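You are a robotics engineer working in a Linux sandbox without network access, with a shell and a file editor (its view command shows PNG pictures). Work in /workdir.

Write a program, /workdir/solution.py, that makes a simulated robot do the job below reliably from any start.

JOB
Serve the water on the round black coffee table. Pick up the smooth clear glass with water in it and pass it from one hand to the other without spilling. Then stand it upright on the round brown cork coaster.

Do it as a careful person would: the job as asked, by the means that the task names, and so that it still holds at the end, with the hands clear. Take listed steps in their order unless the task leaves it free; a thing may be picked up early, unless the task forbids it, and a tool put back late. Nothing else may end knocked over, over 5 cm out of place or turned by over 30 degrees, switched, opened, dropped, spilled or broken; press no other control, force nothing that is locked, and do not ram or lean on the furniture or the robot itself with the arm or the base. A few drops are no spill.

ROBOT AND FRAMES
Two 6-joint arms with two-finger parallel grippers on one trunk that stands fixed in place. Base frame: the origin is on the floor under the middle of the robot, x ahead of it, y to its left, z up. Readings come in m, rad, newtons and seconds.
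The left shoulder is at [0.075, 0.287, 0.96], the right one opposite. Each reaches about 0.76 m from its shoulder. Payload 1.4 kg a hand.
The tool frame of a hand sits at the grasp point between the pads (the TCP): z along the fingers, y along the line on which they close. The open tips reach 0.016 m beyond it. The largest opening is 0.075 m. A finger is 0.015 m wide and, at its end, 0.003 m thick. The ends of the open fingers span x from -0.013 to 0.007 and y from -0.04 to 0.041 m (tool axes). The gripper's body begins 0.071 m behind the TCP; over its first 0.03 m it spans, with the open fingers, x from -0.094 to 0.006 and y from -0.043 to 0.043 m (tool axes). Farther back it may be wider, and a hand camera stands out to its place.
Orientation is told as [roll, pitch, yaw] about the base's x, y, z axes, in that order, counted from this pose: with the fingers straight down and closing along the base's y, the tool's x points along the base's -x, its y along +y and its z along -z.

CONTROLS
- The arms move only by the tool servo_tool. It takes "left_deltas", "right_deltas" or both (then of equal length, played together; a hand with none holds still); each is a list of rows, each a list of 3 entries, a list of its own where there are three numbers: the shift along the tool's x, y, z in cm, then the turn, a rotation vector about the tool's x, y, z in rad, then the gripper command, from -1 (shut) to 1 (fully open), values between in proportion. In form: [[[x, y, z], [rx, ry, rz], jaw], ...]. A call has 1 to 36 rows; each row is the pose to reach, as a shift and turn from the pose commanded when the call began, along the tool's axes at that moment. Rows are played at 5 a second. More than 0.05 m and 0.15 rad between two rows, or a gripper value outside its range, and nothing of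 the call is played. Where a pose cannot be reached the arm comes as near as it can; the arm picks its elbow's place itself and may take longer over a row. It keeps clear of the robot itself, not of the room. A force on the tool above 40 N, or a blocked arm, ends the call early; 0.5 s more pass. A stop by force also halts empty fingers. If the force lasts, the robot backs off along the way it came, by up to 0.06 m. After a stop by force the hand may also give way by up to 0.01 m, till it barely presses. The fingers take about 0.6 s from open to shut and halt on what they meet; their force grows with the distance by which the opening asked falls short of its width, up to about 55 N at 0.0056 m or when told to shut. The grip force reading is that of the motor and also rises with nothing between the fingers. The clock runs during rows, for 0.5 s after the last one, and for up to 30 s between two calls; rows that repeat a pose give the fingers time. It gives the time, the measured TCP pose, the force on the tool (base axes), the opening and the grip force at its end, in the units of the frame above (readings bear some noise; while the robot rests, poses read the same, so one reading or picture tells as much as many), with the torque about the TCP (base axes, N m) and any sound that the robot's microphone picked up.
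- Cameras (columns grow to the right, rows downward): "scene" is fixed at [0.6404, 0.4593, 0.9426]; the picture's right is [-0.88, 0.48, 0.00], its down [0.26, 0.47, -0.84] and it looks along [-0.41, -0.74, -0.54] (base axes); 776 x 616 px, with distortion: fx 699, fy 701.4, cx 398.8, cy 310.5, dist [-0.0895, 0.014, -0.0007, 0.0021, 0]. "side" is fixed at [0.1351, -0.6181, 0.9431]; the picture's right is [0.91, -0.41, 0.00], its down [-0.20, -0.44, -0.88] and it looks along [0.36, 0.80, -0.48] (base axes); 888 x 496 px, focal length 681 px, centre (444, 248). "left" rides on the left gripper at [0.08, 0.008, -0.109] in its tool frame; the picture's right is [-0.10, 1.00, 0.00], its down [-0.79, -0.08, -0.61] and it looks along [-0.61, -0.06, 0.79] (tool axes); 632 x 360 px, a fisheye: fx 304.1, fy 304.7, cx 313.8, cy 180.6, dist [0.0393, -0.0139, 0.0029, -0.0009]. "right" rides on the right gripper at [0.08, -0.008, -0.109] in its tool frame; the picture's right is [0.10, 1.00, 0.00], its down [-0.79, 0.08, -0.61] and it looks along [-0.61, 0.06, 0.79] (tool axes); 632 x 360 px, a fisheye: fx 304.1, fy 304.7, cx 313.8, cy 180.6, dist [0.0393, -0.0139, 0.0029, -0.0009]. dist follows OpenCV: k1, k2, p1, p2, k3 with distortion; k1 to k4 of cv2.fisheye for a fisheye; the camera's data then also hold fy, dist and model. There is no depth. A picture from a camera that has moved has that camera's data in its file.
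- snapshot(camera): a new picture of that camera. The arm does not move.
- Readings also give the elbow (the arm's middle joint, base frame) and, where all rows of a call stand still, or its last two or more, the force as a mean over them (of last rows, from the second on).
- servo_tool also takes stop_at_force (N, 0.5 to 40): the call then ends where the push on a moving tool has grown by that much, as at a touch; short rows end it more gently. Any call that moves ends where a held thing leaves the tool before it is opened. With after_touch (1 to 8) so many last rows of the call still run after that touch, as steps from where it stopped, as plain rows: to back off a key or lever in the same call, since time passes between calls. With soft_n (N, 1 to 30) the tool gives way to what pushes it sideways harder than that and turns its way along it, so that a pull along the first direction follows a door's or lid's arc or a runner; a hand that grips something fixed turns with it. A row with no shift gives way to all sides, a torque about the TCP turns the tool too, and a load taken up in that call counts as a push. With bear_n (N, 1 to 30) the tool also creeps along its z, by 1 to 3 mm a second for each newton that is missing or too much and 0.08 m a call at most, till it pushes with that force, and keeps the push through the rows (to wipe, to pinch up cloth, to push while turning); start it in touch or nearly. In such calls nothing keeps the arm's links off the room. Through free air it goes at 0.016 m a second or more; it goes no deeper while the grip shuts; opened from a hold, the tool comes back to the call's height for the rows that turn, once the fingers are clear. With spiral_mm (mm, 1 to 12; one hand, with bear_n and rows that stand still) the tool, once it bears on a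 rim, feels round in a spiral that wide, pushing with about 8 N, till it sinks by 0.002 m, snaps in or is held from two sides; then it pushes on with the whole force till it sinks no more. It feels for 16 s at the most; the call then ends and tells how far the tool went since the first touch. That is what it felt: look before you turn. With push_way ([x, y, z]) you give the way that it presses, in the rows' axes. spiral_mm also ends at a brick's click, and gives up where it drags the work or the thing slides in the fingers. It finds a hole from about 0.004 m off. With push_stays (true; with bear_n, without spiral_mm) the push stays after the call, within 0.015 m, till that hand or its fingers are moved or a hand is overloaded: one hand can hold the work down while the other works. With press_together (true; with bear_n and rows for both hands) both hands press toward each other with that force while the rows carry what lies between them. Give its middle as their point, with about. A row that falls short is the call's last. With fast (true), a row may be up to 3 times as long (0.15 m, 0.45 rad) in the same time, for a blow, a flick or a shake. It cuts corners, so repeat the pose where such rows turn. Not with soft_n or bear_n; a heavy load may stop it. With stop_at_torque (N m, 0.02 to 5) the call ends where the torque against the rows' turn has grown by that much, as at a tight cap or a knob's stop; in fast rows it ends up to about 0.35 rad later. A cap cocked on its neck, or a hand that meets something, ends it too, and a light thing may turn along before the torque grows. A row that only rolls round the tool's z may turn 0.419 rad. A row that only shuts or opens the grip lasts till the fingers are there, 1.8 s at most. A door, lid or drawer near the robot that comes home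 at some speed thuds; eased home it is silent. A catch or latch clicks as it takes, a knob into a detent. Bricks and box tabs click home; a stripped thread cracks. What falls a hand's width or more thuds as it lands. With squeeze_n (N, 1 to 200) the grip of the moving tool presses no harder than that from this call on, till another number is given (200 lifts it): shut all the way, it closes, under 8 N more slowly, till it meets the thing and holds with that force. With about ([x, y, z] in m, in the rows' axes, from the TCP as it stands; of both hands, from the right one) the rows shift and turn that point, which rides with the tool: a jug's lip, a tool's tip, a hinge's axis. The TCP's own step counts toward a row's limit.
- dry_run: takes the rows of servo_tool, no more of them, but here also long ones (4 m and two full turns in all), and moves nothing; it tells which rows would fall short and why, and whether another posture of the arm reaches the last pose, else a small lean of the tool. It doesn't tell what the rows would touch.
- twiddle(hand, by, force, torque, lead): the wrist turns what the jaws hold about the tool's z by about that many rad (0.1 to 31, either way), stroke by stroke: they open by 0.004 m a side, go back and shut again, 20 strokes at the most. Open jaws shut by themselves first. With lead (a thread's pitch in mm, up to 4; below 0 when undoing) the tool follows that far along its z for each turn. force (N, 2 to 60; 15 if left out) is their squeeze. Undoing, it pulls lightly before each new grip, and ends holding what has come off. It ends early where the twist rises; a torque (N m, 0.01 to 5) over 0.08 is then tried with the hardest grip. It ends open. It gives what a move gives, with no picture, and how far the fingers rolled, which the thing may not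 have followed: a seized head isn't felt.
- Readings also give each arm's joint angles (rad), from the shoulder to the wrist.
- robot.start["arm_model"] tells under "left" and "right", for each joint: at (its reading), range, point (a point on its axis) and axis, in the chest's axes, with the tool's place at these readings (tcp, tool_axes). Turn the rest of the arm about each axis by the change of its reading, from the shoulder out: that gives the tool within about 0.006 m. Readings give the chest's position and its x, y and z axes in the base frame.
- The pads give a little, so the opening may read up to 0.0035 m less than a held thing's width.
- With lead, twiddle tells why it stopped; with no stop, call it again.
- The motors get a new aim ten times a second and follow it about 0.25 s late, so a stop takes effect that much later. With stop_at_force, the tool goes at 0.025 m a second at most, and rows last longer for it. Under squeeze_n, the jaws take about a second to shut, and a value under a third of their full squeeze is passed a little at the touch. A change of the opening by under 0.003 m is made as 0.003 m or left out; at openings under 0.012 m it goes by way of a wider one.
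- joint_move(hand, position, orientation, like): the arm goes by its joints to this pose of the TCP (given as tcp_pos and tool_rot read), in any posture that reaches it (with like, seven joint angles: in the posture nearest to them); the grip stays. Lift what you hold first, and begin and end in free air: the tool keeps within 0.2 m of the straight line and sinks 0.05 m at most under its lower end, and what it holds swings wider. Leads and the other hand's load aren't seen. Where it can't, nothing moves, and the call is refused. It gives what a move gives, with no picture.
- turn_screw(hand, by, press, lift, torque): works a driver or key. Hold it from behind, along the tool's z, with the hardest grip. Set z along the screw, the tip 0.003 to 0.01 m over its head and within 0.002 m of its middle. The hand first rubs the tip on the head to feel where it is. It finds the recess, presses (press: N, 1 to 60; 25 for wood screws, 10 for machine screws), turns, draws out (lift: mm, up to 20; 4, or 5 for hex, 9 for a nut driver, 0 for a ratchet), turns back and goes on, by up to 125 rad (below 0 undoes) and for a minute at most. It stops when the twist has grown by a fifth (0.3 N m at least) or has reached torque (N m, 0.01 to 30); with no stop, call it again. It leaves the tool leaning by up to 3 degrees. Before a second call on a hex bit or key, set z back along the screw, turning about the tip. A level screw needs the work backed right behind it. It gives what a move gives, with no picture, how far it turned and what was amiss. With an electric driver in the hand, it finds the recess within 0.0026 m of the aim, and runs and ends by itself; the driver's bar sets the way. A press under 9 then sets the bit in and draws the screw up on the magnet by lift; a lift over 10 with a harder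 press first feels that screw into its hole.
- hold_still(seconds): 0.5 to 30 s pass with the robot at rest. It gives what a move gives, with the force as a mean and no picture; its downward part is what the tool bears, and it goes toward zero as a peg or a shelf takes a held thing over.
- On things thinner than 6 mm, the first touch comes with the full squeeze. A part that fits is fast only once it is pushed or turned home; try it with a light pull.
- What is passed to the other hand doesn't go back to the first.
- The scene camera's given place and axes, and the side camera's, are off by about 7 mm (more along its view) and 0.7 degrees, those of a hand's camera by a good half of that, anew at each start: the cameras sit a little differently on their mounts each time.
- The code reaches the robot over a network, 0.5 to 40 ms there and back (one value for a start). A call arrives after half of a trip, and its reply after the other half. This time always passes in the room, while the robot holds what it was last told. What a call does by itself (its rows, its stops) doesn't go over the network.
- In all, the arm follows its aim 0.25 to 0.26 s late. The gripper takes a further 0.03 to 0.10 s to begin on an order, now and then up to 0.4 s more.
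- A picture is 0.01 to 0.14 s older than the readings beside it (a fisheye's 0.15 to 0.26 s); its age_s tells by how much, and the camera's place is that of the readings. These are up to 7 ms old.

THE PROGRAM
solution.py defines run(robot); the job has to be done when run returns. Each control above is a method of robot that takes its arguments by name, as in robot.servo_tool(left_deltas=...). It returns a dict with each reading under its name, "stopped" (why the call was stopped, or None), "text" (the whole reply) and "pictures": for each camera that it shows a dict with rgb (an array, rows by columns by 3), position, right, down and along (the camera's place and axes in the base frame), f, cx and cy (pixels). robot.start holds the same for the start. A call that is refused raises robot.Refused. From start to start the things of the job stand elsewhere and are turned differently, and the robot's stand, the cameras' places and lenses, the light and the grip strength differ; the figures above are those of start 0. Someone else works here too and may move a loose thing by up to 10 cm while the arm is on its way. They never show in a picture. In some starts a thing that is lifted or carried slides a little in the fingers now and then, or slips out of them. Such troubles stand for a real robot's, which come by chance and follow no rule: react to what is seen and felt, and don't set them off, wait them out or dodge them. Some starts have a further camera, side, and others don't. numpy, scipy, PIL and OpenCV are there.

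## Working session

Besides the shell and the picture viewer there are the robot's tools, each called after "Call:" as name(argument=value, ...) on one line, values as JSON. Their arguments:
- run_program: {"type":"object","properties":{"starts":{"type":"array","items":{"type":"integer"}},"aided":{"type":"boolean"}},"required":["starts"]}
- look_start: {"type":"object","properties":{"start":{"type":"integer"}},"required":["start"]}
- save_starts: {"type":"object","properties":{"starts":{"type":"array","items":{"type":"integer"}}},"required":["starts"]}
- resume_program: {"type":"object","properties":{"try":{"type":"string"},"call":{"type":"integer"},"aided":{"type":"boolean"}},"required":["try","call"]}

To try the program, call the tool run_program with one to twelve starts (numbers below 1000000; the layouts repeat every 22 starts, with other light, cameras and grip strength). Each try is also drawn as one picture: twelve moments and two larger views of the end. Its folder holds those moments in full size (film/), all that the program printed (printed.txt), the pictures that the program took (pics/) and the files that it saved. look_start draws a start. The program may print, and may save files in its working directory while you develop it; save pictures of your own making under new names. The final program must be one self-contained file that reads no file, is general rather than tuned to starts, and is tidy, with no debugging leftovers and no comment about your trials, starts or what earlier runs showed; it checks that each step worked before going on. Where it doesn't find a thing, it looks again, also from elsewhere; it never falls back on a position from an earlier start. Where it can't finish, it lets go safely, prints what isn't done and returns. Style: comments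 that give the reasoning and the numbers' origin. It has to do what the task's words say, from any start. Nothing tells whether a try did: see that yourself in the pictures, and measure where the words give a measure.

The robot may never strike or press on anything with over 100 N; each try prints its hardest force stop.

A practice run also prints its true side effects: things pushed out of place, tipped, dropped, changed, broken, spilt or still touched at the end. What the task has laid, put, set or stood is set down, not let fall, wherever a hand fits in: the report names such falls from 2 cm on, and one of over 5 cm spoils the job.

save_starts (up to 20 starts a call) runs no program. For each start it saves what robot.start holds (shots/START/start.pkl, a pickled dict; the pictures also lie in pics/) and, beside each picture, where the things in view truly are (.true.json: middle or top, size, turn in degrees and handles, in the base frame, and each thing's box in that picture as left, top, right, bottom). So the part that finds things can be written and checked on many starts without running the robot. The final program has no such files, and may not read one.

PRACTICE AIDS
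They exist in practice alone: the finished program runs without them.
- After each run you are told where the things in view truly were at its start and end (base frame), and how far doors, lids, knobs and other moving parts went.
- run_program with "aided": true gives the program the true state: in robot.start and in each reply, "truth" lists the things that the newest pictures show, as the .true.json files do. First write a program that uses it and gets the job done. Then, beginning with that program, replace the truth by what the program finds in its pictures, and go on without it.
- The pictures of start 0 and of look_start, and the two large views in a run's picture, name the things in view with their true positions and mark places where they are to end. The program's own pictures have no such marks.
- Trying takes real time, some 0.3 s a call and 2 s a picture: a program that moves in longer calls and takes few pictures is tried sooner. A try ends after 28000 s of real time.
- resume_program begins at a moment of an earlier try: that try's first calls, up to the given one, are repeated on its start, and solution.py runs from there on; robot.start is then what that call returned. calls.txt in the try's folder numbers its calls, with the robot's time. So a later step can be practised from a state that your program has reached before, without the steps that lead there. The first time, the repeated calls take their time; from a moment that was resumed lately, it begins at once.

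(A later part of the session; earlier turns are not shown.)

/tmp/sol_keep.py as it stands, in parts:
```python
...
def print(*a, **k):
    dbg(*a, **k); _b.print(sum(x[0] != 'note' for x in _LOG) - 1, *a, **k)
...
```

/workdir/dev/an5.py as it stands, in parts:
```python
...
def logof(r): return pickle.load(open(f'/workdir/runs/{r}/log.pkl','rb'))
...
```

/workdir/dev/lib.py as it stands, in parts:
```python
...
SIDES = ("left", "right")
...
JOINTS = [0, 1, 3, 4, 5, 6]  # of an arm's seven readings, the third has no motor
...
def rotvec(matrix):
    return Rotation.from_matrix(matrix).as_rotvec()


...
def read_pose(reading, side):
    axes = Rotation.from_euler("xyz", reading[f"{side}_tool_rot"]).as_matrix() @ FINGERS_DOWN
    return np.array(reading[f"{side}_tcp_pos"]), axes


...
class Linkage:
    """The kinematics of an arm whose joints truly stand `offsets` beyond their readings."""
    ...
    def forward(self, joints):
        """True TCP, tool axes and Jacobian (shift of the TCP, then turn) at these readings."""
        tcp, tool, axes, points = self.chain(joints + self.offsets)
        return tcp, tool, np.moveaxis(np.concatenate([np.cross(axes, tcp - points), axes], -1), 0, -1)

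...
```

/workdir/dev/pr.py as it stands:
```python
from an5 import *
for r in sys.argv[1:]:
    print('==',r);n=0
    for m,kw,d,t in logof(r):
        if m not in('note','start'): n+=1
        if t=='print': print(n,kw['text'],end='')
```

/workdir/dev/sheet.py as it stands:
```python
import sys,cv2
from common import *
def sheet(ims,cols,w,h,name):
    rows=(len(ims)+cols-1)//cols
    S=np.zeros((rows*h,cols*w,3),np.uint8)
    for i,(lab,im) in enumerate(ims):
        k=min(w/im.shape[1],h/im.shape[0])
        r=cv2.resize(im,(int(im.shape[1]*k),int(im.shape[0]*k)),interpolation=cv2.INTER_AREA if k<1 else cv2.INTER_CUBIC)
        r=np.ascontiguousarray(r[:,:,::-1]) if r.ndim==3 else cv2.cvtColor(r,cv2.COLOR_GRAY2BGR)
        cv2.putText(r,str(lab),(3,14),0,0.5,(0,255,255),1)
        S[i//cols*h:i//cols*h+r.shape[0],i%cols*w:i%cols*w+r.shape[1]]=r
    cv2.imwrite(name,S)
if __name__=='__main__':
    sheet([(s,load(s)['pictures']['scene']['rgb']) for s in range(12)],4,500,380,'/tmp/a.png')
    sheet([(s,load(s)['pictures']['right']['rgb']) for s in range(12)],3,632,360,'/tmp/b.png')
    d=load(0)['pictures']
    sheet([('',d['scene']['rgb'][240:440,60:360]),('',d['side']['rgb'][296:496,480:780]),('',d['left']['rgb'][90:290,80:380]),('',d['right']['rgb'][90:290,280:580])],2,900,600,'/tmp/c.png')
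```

```bash
cd /workdir/dev; python pr.py 022_start258 | cut -c1-220 | head -70; python pr.py 022_start269 | cut -c1-220 | head -80
```

```text
== 022_start258
18 coaster [0.496 0.068 0.431] 0.61
18 [(0.0347, [0.608, -0.089, 0.543], 0.5), (0.0315, [0.808, 0.01, 0.503], 0.44), (0.0315, [0.674, 0.152, 0.503], 0.42), (0.0445, [0.722, -0.115, 0.547], 0.3), (0.0445, [0.809, 0.113, 0.547], 0.15)]
18 standing [-0.2 -0.8 -1. ] [0.3 0.2] 0.65
18 pass 0.99 [0.496 0.068 0.431] 60.0 25.0
18 pick right 30.0 0.2 70.0
24 standing [ 0.1 -1.7 -1. ] [1. 0.] 0.5
24    coaster [0. 3. 0.] 0.52
30 standing [-0.3  0.8 -0.9] [0.9 0.3] 0.52
30    coaster [0. 0. 0.] 0.64
38 standing [ 0.2 -0.7 -0.4] [0.7 0.5] 0.49
38 sideways -1.4
52 watch right [ -7.7   1.2 -41.5] [-1.1 -2.6  0. ] 0.45 gap 3
52 Setback: the glass has slid in the right hand.
54 sunk [1.6 0.  1.4]
56 Setback: the right arm did not get where it was sent.
61 Setback: the right arm did not get where it was sent.
79 coaster [0.496 0.068 0.431] 0.57
79 [(0.0347, [0.604, -0.092, 0.543], 0.41), (0.0315, [0.677, 0.154, 0.503], 0.37), (0.0315, [0.811, 0.008, 0.503], 0.33), (0.0445, [0.722, -0.115, 0.547], 0.26), (0.0445, [0.812, 0.113, 0.547], 0.14)]
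79 standing [ 0.7 -0.8 -0.2] [0.3 0.2] 0.59
79 pass 0.94 [0.496 0.068 0.431] 70.0 25.0
79 pick right 40.0 0.17 70.0
85 standing [-1.3 -1.2 -0.4] [0.7 0.3] 0.53
85    coaster [0. 3. 0.] 0.52
91 standing [-0.1 -0.  -0.7] [0.6 0.5] 0.55
91    coaster [0. 0. 0.] 0.56
99 standing [-0.2  0.7  2.1] [-0.6  0.3] 0.52
99 sideways -0.6
113 watch right [-1.   1.1  2.8] [0.2 0.6 0. ] 0.42 gap 43
113    coaster [0. 0. 0.] 0.52
113 pass 0.95 [0.496 0.071 0.431] 70.0 25.0
119 watch right [-2.4  0.2  1.9] [0.7 1.1 0. ] 0.46 gap 42
119    coaster [ 0. -3.  0.] 0.52
125 watch right [-0.7  0.7  0.1] [0.8 0.1 0. ] 0.47 gap 40
125    coaster [0. 3. 0.] 0.55
131 watch right [-1.  -0.6 -2.1] [-0.7 -0.8  0. ] 0.53 gap 38
131    coaster [0. 0. 0.] 0.56
137 watch right [-1.9 -0.3 -2.8] [ 0.  -0.5 -0. ] 0.5 gap 42
137    coaster [0. 0. 0.] 0.48
148 watch right [-2.  -0.7 -2.1] [-0.8 -1.   0. ] 0.45 gap 41
148    coaster [0. 0. 0.] 0.43
156 watch right [-1.4  1.  -2.9] [ 0.4 -5.5 -0. ] 0.34 gap 42
156    coaster [ 0. -3.  0.] 0.38
166 watch left [-0.2  1.   2.3] [5.6 1.5 0.1] 0.43 gap 44
166    coaster [0. 0. 0.] 0.42
172 watch left [2.4 1.5 0.8] [5.9 0.8 0. ] 0.43 gap 40
172    coaster [0. 0. 0.] 0.45
179 sunk [-0.5  0.5 -2.1]
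200 coaster [0.496 0.068 0.431] 0.47
200 [(0.0315, [0.676, 0.152, 0.503], 0.38), (0.0347, [0.496, 0.071, 0.549], 0.37), (0.0315, [0.808, 0.01, 0.503], 0.36), (0.0445, [0.722, -0.115, 0.547], 0.27)]
200 standing [ 0.7 -1.  -0.7] [-0.3  0.6] 0.54
200 Done: the glass was passed from hand to hand and stands on the coaster.
== 022_start269
18 coaster [ 0.387 -0.073  0.431] 0.66
18 [(0.0347, [0.518, -0.159, 0.543], 0.51), (0.0315, [0.567, 0.033, 0.503], 0.5), (0.0315, [0.695, -0.114, 0.503], 0.39), (0.0445, [0.605, -0.234, 0.547], 0.36), (0.0445, [0.702, -0.01, 0.547], 0.16)]
18 standing [-0.1 -0.4 -0.9] [-0.2 -0.3] 0.63
18 pass 0.07 [0.432 0.017 0.431] 75.0 25.0
18 pick right 50.0 0.12 70.0
24 standing [2.2 1.8 1.8] [0.7 0.5] 0.43
24    coaster [ 0. -3.  0.] 0.72
30 standing [-1.1  0.3  0. ] [-0.   0.5] 0.44
30    coaster [0. 0. 0.] 0.65
38 standing [-0.5  0.5  3.4] [0.9 0.1] 0.41
38 sideways 0.5
52 watch right [-2.1 -0.6 -0.6] [-0.4  0.9 -0. ] 0.32 gap 41
52    coaster [0. 0. 0.] 0.56
52 pass 0.07 [0.432 0.014 0.431] 75.0 25.0
58 watch right [-4.2 -0.8 -1.1] [0.3 0.1 0. ] 0.32 gap 42
58    coaster [0. 0. 0.] 0.48
64 watch right [-7.6 -1.2 -3.6] [0.7 4.1 0. ] 0.33 gap 41
64    coaster [0. 0. 0.] 0.59
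70 watch right [-10.5  -0.4  -5.9] [2.3 3.6 0.1] 0.29 gap 39
70    coaster [0. 0. 0.] 0.6
81 watch right [-8.  -0.8 -2.9] [1.2 3.1 0. ] 0.22 gap 40
81    coaster [0. 0. 0.] 0.67
89 watch right [-5.3  0.7 -0.2] [ 3.4 -6.2 -0.2] 0.24 gap 46
89    coaster [0. 0. 0.] 0.68
92 Setback: the right arm did not get where it was sent.
102 sunk [ 2.3 -3.8  5.5]
123 coaster [ 0.387 -0.076  0.431] 0.56
123 [(0.0315, [0.569, 0.033, 0.503], 0.46), (0.0347, [0.432, -0.003, 0.543], 0.37), (0.0445, [0.608, -0.234, 0.547], 0.34), (0.0315, [0.696, -0.115, 0.503], 0.32), (0.0445, [0.704, -0.015, 0.547], 0.16)]
123 standing [-1.7  0.1 -0.3] [-0.4 -0.3] 0.58
123 pass 0.04 [ 0.477 -0.031  0.431] 75.0 25.0
123 pick right 90.0 0.92 70.0
129 standing [-2.4  0.6 -1.5] [-0.5  0.1] 0.48
129    coaster [0. 0. 0.] 0.57
135 standing [ 0.1  0.4 -1.8] [-0.6  0. ] 0.44
135    coaster [0. 0. 0.] 0.51
143 standing [ 0.4  0.  -0.2] [-0.1  0.7] 0.41
143 sideways 5.0
157 watch right [ 5.  -2.6 -1.9] [ 1.4 -1.4 -0. ] 0.35 gap 39
157    coaster [0. 0. 0.] 0.6
157 pass 0.04 [ 0.477 -0.031  0.431] 75.0 25.0
163 watch right [10.7 -1.3 -3.6] [ 0.6 -1.2 -0. ] 0.35 gap 42
163    coaster [0. 0. 0.] 0.55
174 watch right [10.6 -9.5 -1.9] [-0.9 -1.6  0. ] 0.28 gap 39
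174    coaster [ 0. -3.  0.] 0.45
182 watch right [18.4 -0.6 -1.6] [  5.3 -10.3  -0.5] 0.23 gap 42
182    coaster [0. 0. 0.] 0.51
192 watch left [-0.9  1.7  3.6] [6.7 1.1 0.1] 0.4 gap 42
192    coaster [0. 3. 0.] 0.66
198 watch left [-1.   1.7  3. ] [ 6.  -0.2 -0. ] 0.35 gap 35
198    coaster [ 0. -3.  0.] 0.59
204 watch left [-1.9  2.   3.8] [5.7 0.6 0. ] 0.29 gap 36
204    coaster [3. 3. 0.] 0.43
211 sunk [ 0.1 -2.4  4.4]
232 coaster [ 0.39  -0.073  0.431] 0.45
232 [(0.0315, [0.567, 0.033, 0.503], 0.45), (0.0347, [0.387, -0.082, 0.549], 0.43), (0.0445, [0.606, -0.237, 0.547], 0.3), (0.0315, [0.696, -0.115, 0.503], 0.27)]
232 standing [-1.   0.5 -0.3] [-0.3 -0.6] 0.55
232 Done: the glass was passed from hand to hand and stands on the coaster.
```

```bash
cd /workdir/dev; cat > t_x.py <<'E'
from an5 import *
np.set_printoptions(formatter={'float':'{:7.3f}'.format},linewidth=250)
r=sys.argv[1];lo,hi=map(int,sys.argv[2:4]);L=logof(r);st=L[0][2];n=0
print(np.degrees(np.array(st['arm_model']['right']['range'])[JOINTS].T))
for m,kw,d,t in L:
    if m not in('note','start'): n+=1
    if lo<=n<=hi:
        if m=='servo_tool':
            print(n,t)
            for k,v in kw.items():
                for row in v: print('   ',k,np.array(row[0]),np.array(row[1]),row[2])
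            print('\n'.join('      '+l for l in d['text'].split('\n') if l and not l.startswith(('left_','chest','truth'))))
        if m=='note' and t=='state': print('      cmd',np.degrees(kw['right']['cmd']),'aim',np.degrees(kw['right']['aim']))
E
python t_x.py 022_start258 53 61 | cut -c1-260
```

```text
[[-148.000 -88.000   2.000 -88.000   2.000 -118.000]
 [173.000 118.000 175.000  88.000 178.000 118.000]]
53 run>run>let_go>set_down>move>play>send
    right_deltas [ -0.417  -0.107   0.221] [  0.002  -0.018  -0.014] -1.0
    right_deltas [ -0.551  -0.146   0.310] [  0.004  -0.035  -0.021] -1.0
    right_deltas [ -0.684  -0.185   0.399] [  0.006  -0.051  -0.028] -1.0
    right_deltas [ -0.745  -0.202   0.439] [  0.007  -0.059  -0.031] -1.0
    right_deltas [ -0.745  -0.202   0.439] [  0.007  -0.059  -0.031] -1.0
      clock: 59.0
      right_tcp_pos: [0.6128, -0.0892, 0.5547]
      right_tool_rot: [0.037, -1.304, 0.494]
      right_wrist_force: [-3.1, -1.4, 4.0]
      right_moment: [-0.03, 0.05, 0.01]
      right_gripper_width: 0.0711
      right_finger_force: 54.0
      right_joint angles: [0.307, 1.829, 0.0, 1.148, -1.134, 1.356, -0.049]
      right_elbow: [0.3221, -0.217, 0.8927]
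      right joints allow a turn about the tool's z of: [1.571, -1.745]
      cmd [ 17.673 105.394  64.813 -66.722  77.697  -3.095] aim [ 17.578 105.285  65.664 -65.199  77.824  -2.855]
54 run>let_go>set_down>shift_weight>stay>play>send
    right_deltas [  0.664   0.076  -0.221] [ -0.000   0.019   0.004] -1.0
    right_deltas [  1.326   0.153  -0.451] [ -0.001   0.038   0.008] -1.0
    right_deltas [  1.984   0.233  -0.692] [ -0.001   0.056   0.012] -1.0
    right_deltas [  2.640   0.315  -0.941] [ -0.002   0.075   0.016] -1.0
    right_deltas [  3.292   0.398  -1.200] [ -0.002   0.094   0.020] -1.0
      clock: 60.5
      right_tcp_pos: [0.6125, -0.0899, 0.5529]
      right_tool_rot: [0.016, -1.307, 0.517]
      right_wrist_force: [-4.6, -1.5, 9.7]
      right_moment: [-0.06, 0.07, -0.04]
      right_gripper_width: 0.0709
      right_finger_force: 53.7
      right_joint angles: [0.305, 1.838, 0.0, 1.141, -1.138, 1.353, -0.056]
      right_elbow: [0.3221, -0.2169, 0.8899]
      right joints allow a turn about the tool's z of: [1.571, -1.745]
      cmd [ 17.673 106.618  65.481 -63.107  77.852  -3.099] aim [ 17.578 105.285  65.664 -65.199  77.824  -2.855]
55 let_go>set_down>release>set_jaw>stay>play>send
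    right_deltas [  0.000   0.000   0.000] [  0.000   0.000   0.000] 1.0
    right_deltas [  0.000   0.000   0.000] [  0.000   0.000   0.000] 1.0
    right_deltas [  0.000   0.000   0.000] [  0.000   0.000   0.000] 1.0
    right_deltas [  0.000   0.000   0.000] [  0.000   0.000   0.000] 1.0
      clock: 62.3
      right_tcp_pos: [0.6134, -0.0897, 0.5543]
      right_tool_rot: [0.014, -1.311, 0.518]
      right_wrist_force: [-0.1, 0.0, 0.7]
      right_mean force: [-0.34, -0.15, 0.56]
      right_moment: [0.03, 0.0, -0.01]
      right_gripper_width: 0.075
      right_finger_force: 0.1
      right_joint angles: [0.305, 1.834, 0.0, 1.143, -1.14, 1.351, -0.056]
      right_elbow: [0.322, -0.2169, 0.8909]
      right hand out of reach, approached as far as the arm can: row 1 (row 1: the arm can't take that pose from this posture; short by 0.0 m and 0.07 rad)
      right joints allow a turn about the tool's z of: [1.571, -1.745]
      cmd [ 17.673 106.618  65.481 -63.107  77.852  -3.099] aim [ 17.578 105.285  65.664 -65.199  77.824  -2.855]
56 let_go>set_down>release>set_jaw>stay>play>send
    right_deltas [  1.022   0.251  -0.377] [  0.003   0.020   0.010] 1.0
    right_deltas [  1.155   0.275  -0.429] [  0.005   0.023   0.013] 1.0
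    right_deltas [  1.289   0.298  -0.482] [  0.007   0.026   0.015] 1.0
      clock: 63.4
      right_tcp_pos: [0.5971, -0.095, 0.5295]
      right_tool_rot: [0.024, -1.306, 0.499]
      right_wrist_force: [-1.5, -1.1, 5.9]
      right_moment: [-0.02, -0.03, 0.07]
      right_gripper_width: 0.075
      right_finger_force: 0.1
      right_joint angles: [0.309, 1.911, 0.0, 1.112, -1.18, 1.363, -0.051]
      right_elbow: [0.3161, -0.218, 0.872]
      right joints allow a turn about the tool's z of: [1.047, -1.222]
      cmd [ 17.739 105.858  65.893 -64.998  78.111  -2.597] aim [ 17.578 105.285  65.664 -65.199  77.824  -2.855]
57 run>let_go>release>set_jaw>stay>play>send
    right_deltas [  0.000   0.000   0.000] [  0.000   0.000   0.000] 1.0
    right_deltas [  0.000   0.000   0.000] [  0.000   0.000   0.000] 1.0
    right_deltas [  0.000   0.000   0.000] [  0.000   0.000   0.000] 1.0
    right_deltas [  0.000   0.000   0.000] [  0.000   0.000   0.000] 1.0
      clock: 64.8
      right_tcp_pos: [0.5971, -0.095, 0.5295]
      right_tool_rot: [0.024, -1.306, 0.499]
      right_wrist_force: [-2.4, 0.2, 5.5]
      right_mean force: [-2.1, -1.12, 5.08]
      right_moment: [-0.02, -0.03, 0.06]
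      right_gripper_width: 0.075
      right_finger_force: 0.0
      right_joint angles: [0.309, 1.911, 0.0, 1.112, -1.18, 1.363, -0.051]
      right_elbow: [0.3161, -0.218, 0.872]
      right joints allow a turn about the tool's z of: [1.047, -1.222]
      cmd [ 17.739 105.858  65.893 -64.998  78.111  -2.597] aim [ 17.578 105.285  65.664 -65.199  77.824  -2.855]
58 run>run>let_go>release>move>play>send
    right_deltas [ -0.821  -0.212   0.182] [  0.001  -0.017  -0.004] 1.0
    right_deltas [ -1.416  -0.346   0.217] [ -0.003  -0.027  -0.007] 1.0
    right_deltas [ -1.343  -0.360  -0.020] [ -0.003  -0.027  -0.011] 1.0
    right_deltas [ -1.249  -0.368  -0.327] [ -0.003  -0.027  -0.013] 1.0
    right_deltas [ -1.139  -0.367  -0.687] [ -0.003  -0.027  -0.013] 1.0
    right_deltas [ -1.017  -0.365  -1.085] [ -0.003  -0.027  -0.014] 1.0
    right_deltas [ -0.887  -0.364  -1.506] [ -0.003  -0.027  -0.014] 1.0
    right_deltas [ -0.756  -0.363  -1.935] [ -0.003  -0.027  -0.014] 1.0
    right_deltas [ -0.627  -0.362  -2.356] [ -0.003  -0.027  -0.014] 1.0
    right_deltas [ -0.504  -0.361  -2.755] [ -0.003  -0.027  -0.014] 1.0
    right_deltas [ -0.394  -0.360  -3.115] [ -0.003  -0.027  -0.014] 1.0
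    right_deltas [ -0.300  -0.359  -3.422] [ -0.003  -0.027  -0.014] 1.0
    right_deltas [ -0.227  -0.358  -3.660] [ -0.003  -0.027  -0.014] 1.0
    right_deltas [ -0.180  -0.358  -3.814] [ -0.003  -0.027  -0.014] 1.0
    right_deltas [ -0.163  -0.358  -3.869] [ -0.003  -0.027  -0.014] 1.0
    right_deltas [ -0.163  -0.358  -3.869] [ -0.003  -0.027  -0.014] 1.0
      clock: 68.5
      right_tcp_pos: [0.5548, -0.1169, 0.5242]
      right_tool_rot: [0.042, -1.286, 0.487]
      right_wrist_force: [1.9, 1.6, -5.2]
      right_moment: [-0.03, 0.1, -0.04]
      right_gripper_width: 0.075
      right_finger_force: 0.0
      right_joint angles: [0.284, 1.866, 0.0, 1.356, -1.36, 1.335, -0.058]
      right_elbow: [0.3222, -0.2229, 0.8829]
      right joints allow a turn about the tool's z of: [1.571, -1.745]
      cmd [ 16.066 101.481  80.374 -76.561  76.250  -3.536] aim [ 16.226 102.054  80.145 -76.360  76.537  -3.278]
59 run>run>let_go>release>move>play>send
    right_deltas [ -0.365   0.002  -0.222] [  0.000   0.000  -0.000] 1.0
    right_deltas [ -1.343   0.009  -0.818] [  0.000   0.000  -0.000] 1.0
    right_deltas [ -2.759   0.019  -1.681] [  0.000   0.000  -0.000] 1.0
    right_deltas [ -4.439   0.030  -2.704] [  0.000   0.000  -0.000] 1.0
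    right_deltas [ -6.208   0.042  -3.782] [  0.000   0.000  -0.001] 1.0
    right_deltas [ -7.890   0.053  -4.806] [  0.000   0.000  -0.001] 1.0
    right_deltas [ -9.309   0.063  -5.671] [  0.000   0.000  -0.001] 1.0
    right_deltas [-10.290   0.070  -6.268] [  0.000   0.000  -0.001] 1.0
    right_deltas [-10.656   0.072  -6.491] [  0.000   0.000  -0.001] 1.0
    right_deltas [-10.656   0.072  -6.491] [  0.000   0.000  -0.001] 1.0
      clock: 71.1
      right_tcp_pos: [0.5256, -0.1347, 0.6441]
      right_tool_rot: [0.04, -1.29, 0.485]
      right_wrist_force: [1.3, 1.4, -4.4]
      right_moment: [-0.02, 0.11, -0.11]
      right_gripper_width: 0.075
      right_finger_force: 0.0
      right_joint angles: [0.262, 1.396, 0.0, 1.988, -1.524, 1.318, -0.063]
      right_elbow: [0.3301, -0.2271, 1.0059]
      right joints allow a turn about the tool's z of: [1.92, -0.175]
      cmd [ 14.789  74.248 114.440 -83.303  75.035  -3.939] aim [ 14.949  74.821 114.211 -83.103  75.321  -3.681]
60 <module>>run>run>survey>move>play>send
    left_deltas [ -0.685   0.706  -0.708] [ -0.020  -0.009  -0.001] 1.0
    left_deltas [ -0.555   0.878  -1.078] [ -0.020   0.006  -0.002] 1.0
    left_deltas [ -0.352   1.146  -1.656] [ -0.020   0.030  -0.002] 1.0
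    left_deltas [ -0.086   1.495  -2.411] [ -0.021   0.060  -0.003] 1.0
    left_deltas [  0.231   1.909  -3.311] [ -0.021   0.097  -0.004] 1.0
    left_deltas [  0.589   2.374  -4.325] [ -0.022   0.138  -0.006] 1.0
    left_deltas [  0.976   2.875  -5.420] [ -0.022   0.182  -0.007] 1.0
    left_deltas [  1.381   3.396  -6.566] [ -0.023   0.228  -0.008] 1.0
    left_deltas [  1.792   3.923  -7.730] [ -0.024   0.275  -0.010] 1.0
    left_deltas [  2.199   4.442  -8.879] [ -0.024   0.322  -0.011] 1.0
    left_deltas [  2.589   4.936  -9.982] [ -0.025   0.366  -0.013] 1.0
    left_deltas [  2.950   5.394 -11.005] [ -0.025   0.407  -0.014] 1.0
    left_deltas [  3.272   5.799 -11.916] [ -0.026   0.443  -0.016] 1.0
    left_deltas [  3.733   6.079 -12.539] [ -0.024   0.479  -0.018] 1.0
    left_deltas [  4.258   6.238 -12.885] [ -0.019   0.511  -0.020] 1.0
    left_deltas [  4.537   6.358 -13.149] [ -0.017   0.530  -0.021] 1.0
    left_deltas [  4.581   6.417 -13.282] [ -0.017   0.535  -0.021] 1.0
    left_deltas [  4.581   6.417 -13.282] [ -0.017   0.535  -0.021] 1.0
    right_deltas [  0.068   0.030  -0.144] [ -0.003   0.019  -0.001] 1.0
    right_deltas [ -0.203   0.059  -0.468] [ -0.009   0.054  -0.009] 1.0
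    right_deltas [ -0.624   0.106  -0.974] [ -0.019   0.109  -0.022] 1.0
    right_deltas [ -1.184   0.443  -1.583] [ -0.037   0.181  -0.040] 1.0
    right_deltas [ -1.810   0.351  -2.380] [ -0.042   0.268  -0.061] 1.0
    right_deltas [ -2.811   0.354  -3.020] [ -0.058   0.357  -0.086] 1.0
    right_deltas [ -3.583   0.453  -3.988] [ -0.077   0.461  -0.110] 1.0
    right_deltas [ -4.377   0.563  -5.010] [ -0.096   0.570  -0.136] 1.0
    right_deltas [ -5.168   0.680  -6.056] [ -0.116   0.680  -0.162] 1.0
    right_deltas [ -5.935   0.800  -7.099] [ -0.135   0.789  -0.187] 1.0
    right_deltas [ -5.726   1.000  -8.272] [ -0.159   0.912  -0.207] 1.0
    right_deltas [ -6.408   1.105  -9.204] [ -0.177   1.009  -0.230] 1.0
    right_deltas [ -7.009   1.200 -10.040] [ -0.193   1.094  -0.250] 1.0
    right_deltas [ -7.510   1.281 -10.748] [ -0.206   1.167  -0.267] 1.0
    right_deltas [ -7.894   1.343 -11.294] [ -0.216   1.222  -0.280] 1.0
    right_deltas [ -8.139   1.383 -11.646] [ -0.223   1.257  -0.288] 1.0
    right_deltas [ -8.225   1.397 -11.770] [ -0.225   1.270  -0.291] 1.0
    right_deltas [ -8.225   1.397 -11.770] [ -0.225   1.270  -0.291] 1.0
      clock: 75.2
      right_tcp_pos: [0.4437, -0.1705, 0.7649]
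      right_tool_rot: [-0.002, -0.042, 0.862]
      right_wrist_force: [-3.0, -1.5, 2.7]
      right_moment: [0.04, 0.02, 0.02]
      right_gripper_width: 0.075
      right_finger_force: 0.0
      right_joint angles: [0.368, 0.845, 0.0, 1.501, 0.759, 1.552, -0.494]
      right_elbow: [0.2629, -0.2218, 1.135]
      left joints allow a turn about the tool's z of: [1.571, -2.618]
      right joints allow a turn about the tool's z of: [2.618, -1.571]
      cmd [ 21.317  49.799  78.210  50.487  89.365 -28.611] aim [ 21.156  49.226  78.439  50.287  89.078 -28.354]
61 <module>>run>run>survey>move>play>send
    left_deltas [ -0.604  -0.572   1.233] [  0.006  -0.025  -0.003] 1.0
    left_deltas [ -1.312  -0.835   1.970] [  0.003  -0.056  -0.005] 1.0
    left_deltas [ -2.011  -1.112   2.677] [ -0.000  -0.088  -0.006] 1.0
    left_deltas [ -2.700  -1.404   3.354] [ -0.003  -0.119  -0.007] 1.0
    left_deltas [ -3.378  -1.710   4.000] [ -0.004  -0.151  -0.008] 1.0
    left_deltas [ -4.045  -2.030   4.615] [ -0.005  -0.182  -0.008] 1.0
    left_deltas [ -4.698  -2.365   5.198] [ -0.006  -0.214  -0.008] 1.0
    left_deltas [ -5.339  -2.714   5.749] [ -0.006  -0.245  -0.008] 1.0
    left_deltas [ -5.965  -3.078   6.269] [ -0.006  -0.277  -0.007] 1.0
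    left_deltas [ -6.575  -3.455   6.756] [ -0.005  -0.308  -0.006] 1.0
    left_deltas [ -7.170  -3.847   7.211] [ -0.004  -0.340  -0.005] 1.0
    left_deltas [ -7.749  -4.253   7.634] [ -0.002  -0.371  -0.003] 1.0
    left_deltas [ -8.309  -4.672   8.025] [  0.001  -0.402  -0.001] 1.0
    left_deltas [ -8.851  -5.105   8.382] [  0.004  -0.434   0.001] 1.0
    left_deltas [ -9.375  -5.551   8.708] [  0.007  -0.465   0.004] 1.0
    left_deltas [ -9.878  -6.010   9.001] [  0.011  -0.496   0.007] 1.0
    left_deltas [-10.360  -6.481   9.261] [  0.015  -0.527   0.011] 1.0
    right_deltas [ -0.938  -0.498   2.446] [  0.013  -0.065   0.037] 1.0
    right_deltas [ -2.087  -1.100   4.258] [  0.034  -0.137   0.065] 1.0
    right_deltas [ -3.171  -1.680   5.898] [  0.054  -0.210   0.093] 1.0
    right_deltas [ -4.185  -2.233   7.360] [  0.072  -0.283   0.118] 1.0
    right_deltas [ -5.122  -2.754   8.643] [  0.089  -0.356   0.143] 1.0
    right_deltas [ -5.977  -3.237   9.744] [  0.105  -0.429   0.166] 1.0
    right_deltas [ -6.745  -3.677  10.661] [  0.120  -0.503   0.187] 1.0
    right_deltas [ -7.420  -4.069  11.395] [  0.134  -0.577   0.207] 1.0
    right_deltas [ -7.997  -4.408  11.947] [  0.146  -0.651   0.225] 1.0
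    right_deltas [ -8.473  -4.688  12.318] [  0.158  -0.725   0.241] 1.0
    right_deltas [ -8.844  -4.906  12.512] [  0.168  -0.799   0.255] 1.0
    right_deltas [ -9.106  -5.057  12.534] [  0.177  -0.873   0.267] 1.0
    right_deltas [ -9.259  -5.136  12.387] [  0.186  -0.947   0.277] 1.0
    right_deltas [ -9.299  -5.140  12.078] [  0.193  -1.021   0.284] 1.0
    right_deltas [ -9.227  -5.064  11.614] [  0.199  -1.095   0.290] 1.0
    right_deltas [ -9.040  -4.907  11.002] [  0.205  -1.168   0.293] 1.0
    right_deltas [ -8.741  -4.664  10.251] [  0.209  -1.241   0.293] 1.0
      clock: 79.2
      right_tcp_pos: [0.5398, -0.1295, 0.6665]
      right_tool_rot: [0.01, -1.286, 0.527]
      right_wrist_force: [0.2, 0.8, 4.9]
      right_moment: [-0.12, 0.11, 0.01]
      right_gripper_width: 0.075
      right_finger_force: 0.1
      right_joint angles: [0.262, 1.307, 0.0, 1.993, -1.435, 1.307, -0.077]
      right_elbow: [0.3262, -0.2288, 1.0291]
      left joints allow a turn about the tool's z of: [1.745, -2.443]
      right joints allow a turn about the tool's z of: [2.094, -1.222]
      cmd [ 14.789  75.394 114.440 -83.303  75.035  -3.423] aim [ 14.949  74.821 114.211 -83.103  75.321  -3.681]
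```

```bash
cd /workdir/dev; python t_x.py 022_start269 90 93 | cut -c1-260;  python an5.py 022_start269 80 110; python an5.py 022_start258 40 62
```

```text
[[-148.000 -88.000   2.000 -88.000   2.000 -118.000]
 [173.000 118.000 175.000  88.000 178.000 118.000]]
90 run>go_on>pass_over>shift_weight>stay>play>send
    right_deltas [  0.440   0.198  -0.119] [ -0.000   0.012   0.011] -1.0
    right_deltas [  0.832   0.389  -0.230] [ -0.001   0.023   0.021] -1.0
    right_deltas [  1.223   0.582  -0.344] [ -0.001   0.033   0.031] -1.0
    right_deltas [  1.611   0.778  -0.462] [ -0.002   0.044   0.041] -1.0
    right_deltas [  1.998   0.977  -0.583] [ -0.003   0.055   0.051] -1.0
    left_deltas [ -0.338  -0.135  -0.067] [  0.004  -0.008  -0.002] -1.0
    left_deltas [ -0.677  -0.269  -0.137] [  0.008  -0.016  -0.004] -1.0
    left_deltas [ -1.015  -0.403  -0.210] [  0.012  -0.025  -0.006] -1.0
    left_deltas [ -1.353  -0.536  -0.286] [  0.016  -0.033  -0.008] -1.0
    left_deltas [ -1.692  -0.669  -0.364] [  0.020  -0.041  -0.011] -1.0
      clock: 102.8
      right_tcp_pos: [0.4353, 0.0204, 0.5622]
      right_tool_rot: [-0.124, -1.271, 1.394]
      right_wrist_force: [-2.6, 1.2, 2.8]
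      right_moment: [-0.1, -0.38, -0.78]
      right_gripper_width: 0.0718
      right_finger_force: 53.2
      right_joint angles: [0.504, 1.674, 0.0, 1.607, -1.307, 0.853, -0.311]
      right_elbow: [0.3069, -0.1628, 0.9331]
      left joints allow a turn about the tool's z of: [2.443, -1.745]
      right joints allow a turn about the tool's z of: [2.443, -1.745]
      cmd [ 28.429  96.097  91.999 -72.601  46.850 -18.108] aim [ 28.665  95.658  92.347 -73.698  47.034 -18.389]
91 go_on>pass_over>release>set_jaw>stay>play>send
    right_deltas [  0.000   0.000   0.000] [  0.000   0.000   0.000] 1.0
    right_deltas [  0.000   0.000   0.000] [  0.000   0.000   0.000] 1.0
    right_deltas [  0.000   0.000   0.000] [  0.000   0.000   0.000] 1.0
    right_deltas [  0.000   0.000   0.000] [  0.000   0.000   0.000] 1.0
      clock: 105.0
      right_tcp_pos: [0.4365, 0.0212, 0.5632]
      right_tool_rot: [-0.159, -1.269, 1.419]
      right_wrist_force: [-0.7, 0.5, -0.5]
      right_mean force: [-0.25, 0.34, -0.39]
      right_moment: [0.02, -0.13, -0.09]
      right_gripper_width: 0.075
      right_finger_force: 0.0
      right_joint angles: [0.508, 1.672, 0.0, 1.609, -1.316, 0.866, -0.312]
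      right_elbow: [0.307, -0.1619, 0.9331]
      right hand out of reach, approached as far as the arm can: row 1 (row 1: the arm can't take that pose from this posture; short by 0.0 m and 0.052 rad)
      right joints allow a turn about the tool's z of: [2.269, -1.745]
      cmd [ 28.429  96.097  91.999 -72.601  46.850 -18.108] aim [ 28.665  95.658  92.347 -73.698  47.034 -18.389]
92 go_on>pass_over>release>set_jaw>stay>play>send
    right_deltas [ -0.134   0.046  -0.121] [ -0.016   0.001   0.000] 1.0
    right_deltas [ -0.114   0.200  -0.183] [ -0.030   0.002   0.003] 1.0
    right_deltas [ -0.006   0.409  -0.274] [ -0.044   0.004   0.008] 1.0
      clock: 106.1
      right_tcp_pos: [0.4294, 0.0195, 0.5622]
      right_tool_rot: [-0.147, -1.278, 1.431]
      right_wrist_force: [0.7, 1.1, 1.6]
      right_moment: [-0.03, -0.02, -0.09]
      right_gripper_width: 0.075
      right_finger_force: 0.1
      right_joint angles: [0.504, 1.677, 0.0, 1.621, -1.333, 0.836, -0.316]
      right_elbow: [0.307, -0.164, 0.9319]
      right joints allow a turn about the tool's z of: [2.443, -1.745]
      cmd [ 28.504  95.085  92.577 -73.497  46.748 -18.647] aim [ 28.665  95.658  92.347 -73.698  47.034 -18.389]
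93 run>let_go>release>set_jaw>stay>play>send
    right_deltas [  0.000   0.000   0.000] [  0.000   0.000   0.000] 1.0
    right_deltas [  0.000   0.000   0.000] [  0.000   0.000   0.000] 1.0
    right_deltas [  0.000   0.000   0.000] [  0.000   0.000   0.000] 1.0
    right_deltas [  0.000   0.000   0.000] [  0.000   0.000   0.000] 1.0
      clock: 107.4
      right_tcp_pos: [0.4293, 0.0194, 0.5622]
      right_tool_rot: [-0.145, -1.278, 1.431]
      right_wrist_force: [0.4, 1.1, 1.1]
      right_mean force: [0.95, 0.84, 1.07]
      right_moment: [-0.04, -0.04, -0.09]
      right_gripper_width: 0.075
      right_finger_force: 0.1
      right_joint angles: [0.504, 1.677, 0.0, 1.621, -1.333, 0.836, -0.316]
      right_elbow: [0.307, -0.164, 0.9319]
      right joints allow a turn about the tool's z of: [2.443, -1.745]
      cmd [ 28.504  95.085  92.577 -73.497  46.748 -18.647] aim [ 28.665  95.658  92.347 -73.698  47.034 -18.389]
      ## watch right [-8.  -0.8 -2.9] [1.2 3.1 0. ] 0.22 gap 40
      ## coaster [0. 0. 0.] 0.67
 82  92.2 on>pass_over>move>send |r [   0   -2  -24] ln 69.9 rl  0.3 w 72.0 e [  -0   -1   -1] |l [   7  -30  -96] ln 24.5 rl  0.0 w 34.0 e [  -3    1   -3] t 4 gap 38 
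 83  97.0 ver>close_on>move>send |r [   0   -3  -24] ln 69.7 rl  0.4 w 72.0 e [  -1   -0   -1] |l [   2  -30  -42] ln 25.3 rl -0.2 w 34.0 e [   2    1    2] t 4 gap 37 
 84  98.5 >close_on>set_jaw>send |r [  -3   -3  -23] ln 70.3 rl -1.2 w 71.8 e [   3   -6    2] |l [  -2  -33  -37] ln 26.4 rl -1.3 w  6.4 e [   9    3    2] t 7 gap 42 
 85  99.6 n>pass_over>watch>look |r [  -4   -3  -23] ln 70.3 rl -1.2 w 71.8 e [   3   -6    2] |l [  -2  -34  -37] ln 26.4 rl -1.3 w  6.4 e [   9    3    2] t 7 gap 42 
      ## watch right [-5.3  0.7 -0.2] [ 3.4 -6.2 -0.2] 0.24 gap 46
      ## coaster [0. 0. 0.] 0.68
 90 102.8 over>shift_weight>send |r [  -3   -5  -21] ln 70.2 rl -0.9 w 71.8 e [   2   -5    1] |l [  -2  -34  -38] ln 26.5 rl -1.3 w  6.4 e [  10    3    3] t 7 gap 42 
 91 105.0 r>release>set_jaw>send |r [  -6   -3  -22] ln 70.3 rl -1.6 w 75.0 e [   3   -6    2] |l [  -3  -33  -39] ln 27.2 rl -0.7 w  6.4 e [  12    2    4] t 6 gap 42 
 92 106.1 r>release>set_jaw>send |r [  -4   -6  -22] ln 70.9 rl -1.3 w 75.0 e [   0   -0    2] |l [  -3  -34  -38] ln 26.5 rl -0.5 w  6.4 e [   9    2    3] t 6 gap 42 
      ## Setback: the right arm did not get where it was sent.
 93 107.4 o>release>set_jaw>send |r [  -4   -5  -23] ln 70.9 rl -1.3 w 75.0 e [   0   -0    2] |l [  -4  -35  -39] ln 26.5 rl -0.5 w  6.4 e [   9    2    3] t 6 gap 41 
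 94 111.2 t_go>release>move>send |r [  42  -10  -13] ln 70.0 rl  0.2 w 75.0 e [  -6    9   -8] |l [  -5  -36  -38] ln 26.0 rl -0.9 w  6.4 e [   6   -2    2] t 7 gap 41 
 95 113.7 t_go>release>move>send |l [  -5  -36  -38] ln 26.0 rl -0.9 w  6.4 e [   6   -2    2] t 6 gap 41 
 96 115.3 _go>set_down>move>send |l [  -4  -35  -37] ln 25.2 rl -0.2 w  6.4 e [   1    0    1] t 6 gap 43 
 97 116.8 _go>set_down>move>send |l [  -6  -35  -40] ln 24.6 rl  0.1 w  6.4 e [  -3    1   -3] t 6 gap 37 
 98 119.8 _go>set_down>move>send |l [  -3  -36  -40] ln 25.3 rl  0.0 w  6.2 e [   1   -0    1] t 6 gap 10 
 99 120.7 o>set_down>settle>send |l [  -4  -36  -41] ln 25.0 rl -0.0 w  6.2 e [   1    0    1] t 6 gap 9 
100 121.7 o>set_down>settle>send |l [  -3  -35  -41] ln 24.8 rl  0.1 w  6.2 e [  -2   -1   -1] t 6 gap 7 
101 123.4 _go>set_down>move>send |l [  -2  -35  -40] ln 25.2 rl -0.3 w  6.2 e [   3   -3    6] t 6 gap 3 
102 125.0 down>shift_weight>send |l [  -3  -35  -41] ln 25.0 rl -0.2 w  6.2 e [   3   -3    6] t 6 gap 2 
      ## sunk [ 2.3 -3.8  5.5]
103 127.3 n>release>set_jaw>send |l [  -3  -41  -43] ln 25.2 rl -0.3 w 34.2 e [   4   -3    6] t 0 gap 0 
104 132.1 down>release>move>send |l [   4  -41  -92] ln 24.7 rl -0.1 w 34.2 e [  -4   -1   -5] t 0 gap 0 
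105 133.6 down>release>move>send t 0 gap 0 
 40  43.5 on>pick_up>settle>send |r [  39    3  -21] ln 70.0 rl -0.2 w 75.0 e [   2   -1    2] t 0 gap 0 
 41  44.4 on>pick_up>settle>send |r [  43    2  -16] ln 69.7 rl -0.1 w 75.0 e [  -3   -0   -3] t 0 gap 0 
 42  47.5 _up>close_on>move>send |r [  12   -1  -16] ln 69.6 rl  0.1 w 75.0 e [  -5    2   -3] t 0 gap 0 
 43  49.1 >close_on>set_jaw>send |r [  12   -1  -15] ln 69.6 rl  0.3 w 72.2 e [  -5    2   -4] t 0 gap 0 
 44  50.6 k_up>shift_weight>send |r [  12   -1  -17] ln 70.0 rl  0.0 w 72.2 e [  -3    1   -2] t 0 gap 0 
 45  53.1 o_on>pick_up>move>send |r [  -5    2  -65] ln 71.6 rl -0.3 w 71.1 e [   3   -1    7] t 2 gap 1 
 46  54.0 on>pick_up>settle>send |r [  -5    1  -64] ln 71.2 rl -0.2 w 71.1 e [   4   -1    6] t 2 gap 1 
 47  55.0 on>pick_up>settle>send |r [  -5    1  -63] ln 71.1 rl -0.3 w 71.1 e [   4   -1    5] t 2 gap 1 
 48  56.0 _on>pick_up>watch>look |r [  -5    1  -63] ln 71.1 rl -0.3 w 71.1 e [   4   -1    5] t 2 gap 1 
      ## watch right [ -7.7   1.2 -41.5] [-1.1 -2.6  0. ] 0.45 gap 3
      ## Setback: the glass has slid in the right hand.
 53  59.0 _go>set_down>move>send |r [  -4    0  -64] ln 72.7 rl -1.1 w 71.1 e [   2    0    3] t 1 gap 0 
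 54  60.5 down>shift_weight>send |r [  -3    1  -62] ln 72.9 rl -1.4 w 70.9 e [   1   -1    1] t 0 gap 0 
      ## sunk [1.6 0.  1.4]
 55  62.3 n>release>set_jaw>send |r [  -4    1  -64] ln 73.1 rl -1.5 w 75.0 e [   3   -1    3] t 0 gap 0 
 56  63.4 n>release>set_jaw>send |r [  12   -2  -39] ln 72.7 rl -1.3 w 75.0 e [ -14    3  -22] t 0 gap 0 
      ## Setback: the right arm did not get where it was sent.
 57  64.8 o>release>set_jaw>send |r [  12   -2  -39] ln 72.7 rl -1.3 w 75.0 e [ -14    3  -22] t 0 gap 0 
 58  68.5 t_go>release>move>send |r [  57   -2  -34] ln 71.7 rl -1.0 w 75.0 e [ -17    5  -27] t 0 gap 0 
 59  71.1 t_go>release>move>send t 0 gap 0 
      ## Setback: the right arm did not get where it was sent.
```

```bash
cd /workdir/dev; cat > t_y.py <<'E'
from an5 import *
import glob,os
np.set_printoptions(formatter={'float':'{:5.1f}'.format},linewidth=250)
for path in sorted(glob.glob('/workdir/runs/%s*'%sys.argv[1])):
    if not os.path.isdir(path): continue
    r=os.path.basename(path);L=logof(r);st=L[0][2];n=0
    K={s:Linkage(st,s,np.zeros(6)) for s in SIDES}
    print('==',r);prev=None;last=None;sv={s:[] for s in SIDES}
    def miss(s,cmd,d):
        P,Q,_=K[s].forward(cmd);p,R=read_pose(d,s);return np.r_[1000*(p-P),np.degrees(rotvec(R@Q.T))]
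    for m,kw,d,t in L:
        if m not in('note','start'): n+=1
        if m in('servo_tool','hold_still'): prev=last;last=d;tag=t;args=kw
        if m=='note' and t=='state':
            if 'release>set_jaw' in tag:
                s=list(args)[0].split('_')[0]
                print(n,s,'before',miss(s,kw[s]['cmd'],prev),'after',miss(s,kw[s]['cmd'],last),'OOR' if 'out of reach' in last['text'] else '', 'dt %.1f'%(last['clock']-prev['clock']))
            if 'survey>look' in tag:
                for s in SIDES: sv[s].append(miss(s,kw[s]['aim'],last))
                if len(sv['left'])==4:
                    print(n,'   survey miss',*[(s[0],np.mean(sv[s],0)) for s in SIDES]);sv={s:[] for s in SIDES}
E
python t_y.py 022
```

```text
== 022_start256
16    survey miss ('l', array([ -0.9,   0.7,  -0.7,   0.2,   0.2,  -0.1])) ('r', array([ -1.5,  -0.6,  -1.2,  -0.3,   0.3,   0.0]))
91 right before [ -2.4   2.5   2.6   0.4   0.2   1.4] after [  0.7   1.6   2.0   0.0  -0.1   0.3]  dt 1.3
113 left before [  2.9  -0.6   3.8  -0.2  -0.3   0.0] after [  2.7  -0.9   3.8  -0.2  -0.3   0.0]  dt 1.5
131    survey miss ('l', array([ -1.7,  -1.0,  -2.3,   0.0,   0.4,  -0.2])) ('r', array([  0.6,   0.9,   0.0,   0.1,  -0.1,   0.0]))
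== 022_start257
16    survey miss ('l', array([ -0.4,   0.2,  -0.0,   0.1,   0.1,  -0.1])) ('r', array([ -0.6,  -0.3,  -0.3,  -0.1,   0.1,   0.0]))
97 right before [  2.9   1.6   5.7   0.9  -0.6   0.3] after [  3.1   1.4   5.3   0.8  -0.5   0.3]  dt 1.3
119 left before [  6.5  -2.1   9.4   0.1  -0.4   0.1] after [  6.6  -2.0   9.4   0.1  -0.4   0.1]  dt 1.5
137    survey miss ('l', array([ -1.1,  -0.6,  -3.7,   0.2,   0.3,   0.0])) ('r', array([ -2.2,   0.5,  -0.5,  -0.1,   0.4,   0.4]))
== 022_start258
16    survey miss ('l', array([ -0.6,   0.7,  -0.3,   0.1,   0.2,  -0.3])) ('r', array([ -0.6,  -0.7,  -1.0,  -0.1,   0.2,  -0.0]))
55 right before [ 13.7   4.2  21.5   1.1  -3.3   0.3] after [ 14.6   4.4  22.9   1.2  -3.5   0.2] OOR dt 1.8
56 right before [  8.1   2.0  10.7   0.2  -1.6   0.5] after [ -8.2  -3.3 -14.1   0.2  -1.3  -0.0]  dt 1.1
57 right before [ -8.2  -3.3 -14.1   0.2  -1.3  -0.0] after [ -8.2  -3.3 -14.1   0.2  -1.3  -0.0]  dt 1.4
77    survey miss ('l', array([  2.9,   3.5,   0.0,   0.4,   0.1,   0.1])) ('r', array([ -3.0,   1.2,  -5.1,  -0.7,   0.8,   0.5]))
158 right before [ -3.0   0.7  -2.7  -0.2   0.2   0.4] after [ -2.7   0.4  -2.5  -0.2   0.2   0.5]  dt 1.8
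180 left before [  4.4   3.2   2.5   0.2  -0.0   0.0] after [  4.5   2.7   2.4   0.2  -0.2   0.0]  dt 1.6
198    survey miss ('l', array([ -0.1,   1.3,  -2.6,   0.1,   0.4,   0.1])) ('r', array([  1.8,   1.5,  -0.0,  -0.2,  -0.4,  -0.3]))
== 022_start259
16    survey miss ('l', array([ -1.5,   0.3,  -0.9,  -0.0,   0.3,   0.1])) ('r', array([ -0.0,  -0.5,  -0.2,  -0.2,   0.0,   0.0]))
91 right before [  1.3   1.9   3.2   0.2  -0.1   0.1] after [  1.3   2.2   3.5   0.3  -0.2   0.2]  dt 1.7
113 left before [  3.6  -3.0   7.9  -0.1  -0.3  -0.0] after [  3.9  -3.4   6.6  -0.4  -0.4  -0.1]  dt 1.5
131    survey miss ('l', array([ -1.3,   0.2,  -3.3,   0.2,   0.5,   0.3])) ('r', array([ -0.9,   0.4,  -0.8,   0.0,   0.4,   0.1]))
== 022_start260
16    survey miss ('l', array([  0.2,   0.0,  -1.2,  -0.0,   0.1,  -0.1])) ('r', array([ -0.8,  -0.2,  -1.5,  -0.1,   0.1,   0.1]))
97 right before [  1.7   0.6   1.4   0.2   0.1  -0.0] after [  1.6   0.8   1.4   0.2   0.1   0.1]  dt 1.3
125 left before [  1.7  -2.5   5.4  -0.2  -0.1  -0.0] after [  2.1  -3.2   5.6  -0.3  -0.3  -0.0]  dt 1.5
143    survey miss ('l', array([ -3.4,  -0.5,  -2.4,   0.3,   0.4,  -0.4])) ('r', array([ -1.5,  -0.0,  -0.2,   0.3,   0.2,   0.3]))
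== 022_start261
16    survey miss ('l', array([ -1.1,   0.5,  -0.8,   0.0,   0.2,   0.1])) ('r', array([ -1.0,  -0.9,  -1.1,  -0.1,   0.2,  -0.0]))
85 right before [  7.4   2.1   8.8   0.5  -1.3  -1.2] after [  5.2   2.2   6.6   0.3  -0.9  -0.7]  dt 1.4
113 left before [  6.6  -1.2   8.9  -0.4  -0.7   0.2] after [  5.3  -1.3   7.5  -0.4  -0.7   0.2]  dt 1.5
131    survey miss ('l', array([  0.8,   0.8,  -4.3,   0.4,   0.2,   0.0])) ('r', array([ -2.2,  -1.5,  -3.9,  -0.3,   0.9,  -0.1]))
== 022_start262
16    survey miss ('l', array([ -0.2,  -1.2,  -0.2,   0.1,  -0.0,  -0.1])) ('r', array([ -0.1,  -0.2,  -0.8,  -0.1,   0.1,   0.2]))
91 right before [  2.5   1.8   5.6   0.3  -0.4   0.8] after [  3.0   1.3   5.8   0.3  -0.4   0.7]  dt 2.2
113 left before [  5.7  -3.4   7.4  -0.4  -0.7  -0.1] after [  5.6  -3.3   7.2  -0.4  -0.7  -0.1]  dt 1.5
131    survey miss ('l', array([ -1.3,  -0.4,  -2.8,   0.2,   0.2,  -0.3])) ('r', array([ -2.9,   0.5,  -2.5,  -0.4,   0.7,   0.4]))
== 022_start263
16    survey miss ('l', array([ -1.2,   1.0,  -2.0,   0.2,   0.3,   0.0])) ('r', array([ -0.7,  -1.0,  -0.5,  -0.0,   0.1,   0.0]))
97 right before [  3.5   2.5   5.0   0.7  -0.3   0.3] after [  4.0   2.2   5.0   0.6  -0.3   0.1]  dt 1.4
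119 left before [  3.0  -3.1   6.4  -0.1  -0.3  -0.2] after [  2.8  -3.2   6.2  -0.1  -0.2  -0.3]  dt 1.5
137    survey miss ('l', array([ -1.9,   0.9,  -4.2,  -0.0,   0.3,  -0.0])) ('r', array([ -2.4,  -0.1,  -1.9,  -0.2,   0.3,   0.1]))
== 022_start264
16    survey miss ('l', array([ -1.3,  -0.3,  -1.1,   0.0,   0.1,   0.2])) ('r', array([ -0.4,   0.1,  -1.3,  -0.1,   0.2,   0.1]))
97 right before [ -0.1  -3.6  -4.9  -0.5  -0.4  -1.1] after [ -1.4  -2.2  -4.5  -0.3  -0.3  -0.8]  dt 1.3
119 left before [  4.3  -2.2   7.7   0.0  -0.1   0.2] after [  4.7  -3.0   5.2  -0.3  -0.5   0.2]  dt 1.6
137    survey miss ('l', array([ -1.5,  -0.3,  -4.1,  -0.1,  -0.0,   0.2])) ('r', array([ -4.1,   1.3,  -0.1,   0.1,   0.7,   0.1]))
== 022_start265
16    survey miss ('l', array([ -1.3,  -0.0,  -0.6,  -0.1,   0.1,   0.0])) ('r', array([ -1.2,  -0.8,  -1.6,  -0.2,   0.2,  -0.1]))
85 right before [ -2.0  -1.4  -2.7  -0.1  -0.4  -0.3] after [ -3.1  -1.7  -5.0  -0.4   0.3  -0.4]  dt 1.3
113 left before [  5.9  -1.9  11.2  -0.2  -0.3   0.1] after [  6.1  -2.3  11.7  -0.2  -0.3   0.1]  dt 2.4
131    survey miss ('l', array([ -0.4,  -1.8,  -4.9,   0.0,   0.4,  -0.3])) ('r', array([ -1.2,  -1.4,  -1.7,   0.0,   0.6,  -0.2]))
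== 022_start266
16    survey miss ('l', array([ -1.2,   0.2,  -1.6,   0.1,   0.1,  -0.0])) ('r', array([ -0.3,  -0.0,   0.3,   0.2,  -0.1,   0.1]))
91 right before [  2.8   2.0   1.6   0.1  -0.2   0.1] after [  2.8   1.8   1.5   0.1  -0.2   0.1]  dt 1.4
113 left before [  2.7  -1.8   4.2   0.0  -0.4   0.1] after [  2.2  -1.1   3.6   0.0  -0.2   0.1]  dt 1.5
131    survey miss ('l', array([ -2.9,   0.8,  -3.5,   0.0,   0.5,   0.0])) ('r', array([  0.2,   1.2,   1.7,   0.3,  -0.4,   0.2]))
== 022_start269
16    survey miss ('l', array([ -1.0,   0.6,  -1.2,   0.1,   0.2,   0.1])) ('r', array([ -1.6,  -0.3,  -0.8,  -0.0,   0.3,  -0.1]))
91 right before [  7.6   3.3   7.1   0.6  -2.3  -1.4] after [  8.8   4.1   8.1   0.4  -2.9  -1.9] OOR dt 2.2
92 right before [  4.5   1.1  -0.7  -0.1  -1.2  -2.2] after [ -2.6  -0.6  -1.7   0.5  -1.1  -0.9]  dt 1.1
93 right before [ -2.6  -0.6  -1.7   0.5  -1.1  -0.9] after [ -2.7  -0.7  -1.7   0.5  -1.1  -0.7]  dt 1.3
103 left before [  5.8  -2.5  10.9   0.1  -0.3  -0.1] after [  6.7  -3.1  11.6   0.1  -0.4  -0.1]  dt 2.3
121    survey miss ('l', array([ -1.5,   0.4,  -3.3,   0.1,   0.3,   0.1])) ('r', array([-10.1,  -4.1,  -8.5,  -0.0,   0.3,  -0.0]))
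184 right before [ -3.4  -1.8  -1.4   0.5  -1.5   0.2] after [ -3.3  -1.0  -0.8   0.6  -1.7   0.3]  dt 2.2
212 left before [  5.5  -3.3  10.6  -0.0  -0.3  -0.0] after [  6.1  -4.1  11.4  -0.1  -0.4  -0.0]  dt 2.0
230    survey miss ('l', array([ -3.2,   0.6,  -2.5,   0.3,   0.5,  -0.1])) ('r', array([ -8.6,  -2.0,   0.5,  -0.2,   0.3,   0.3]))
```

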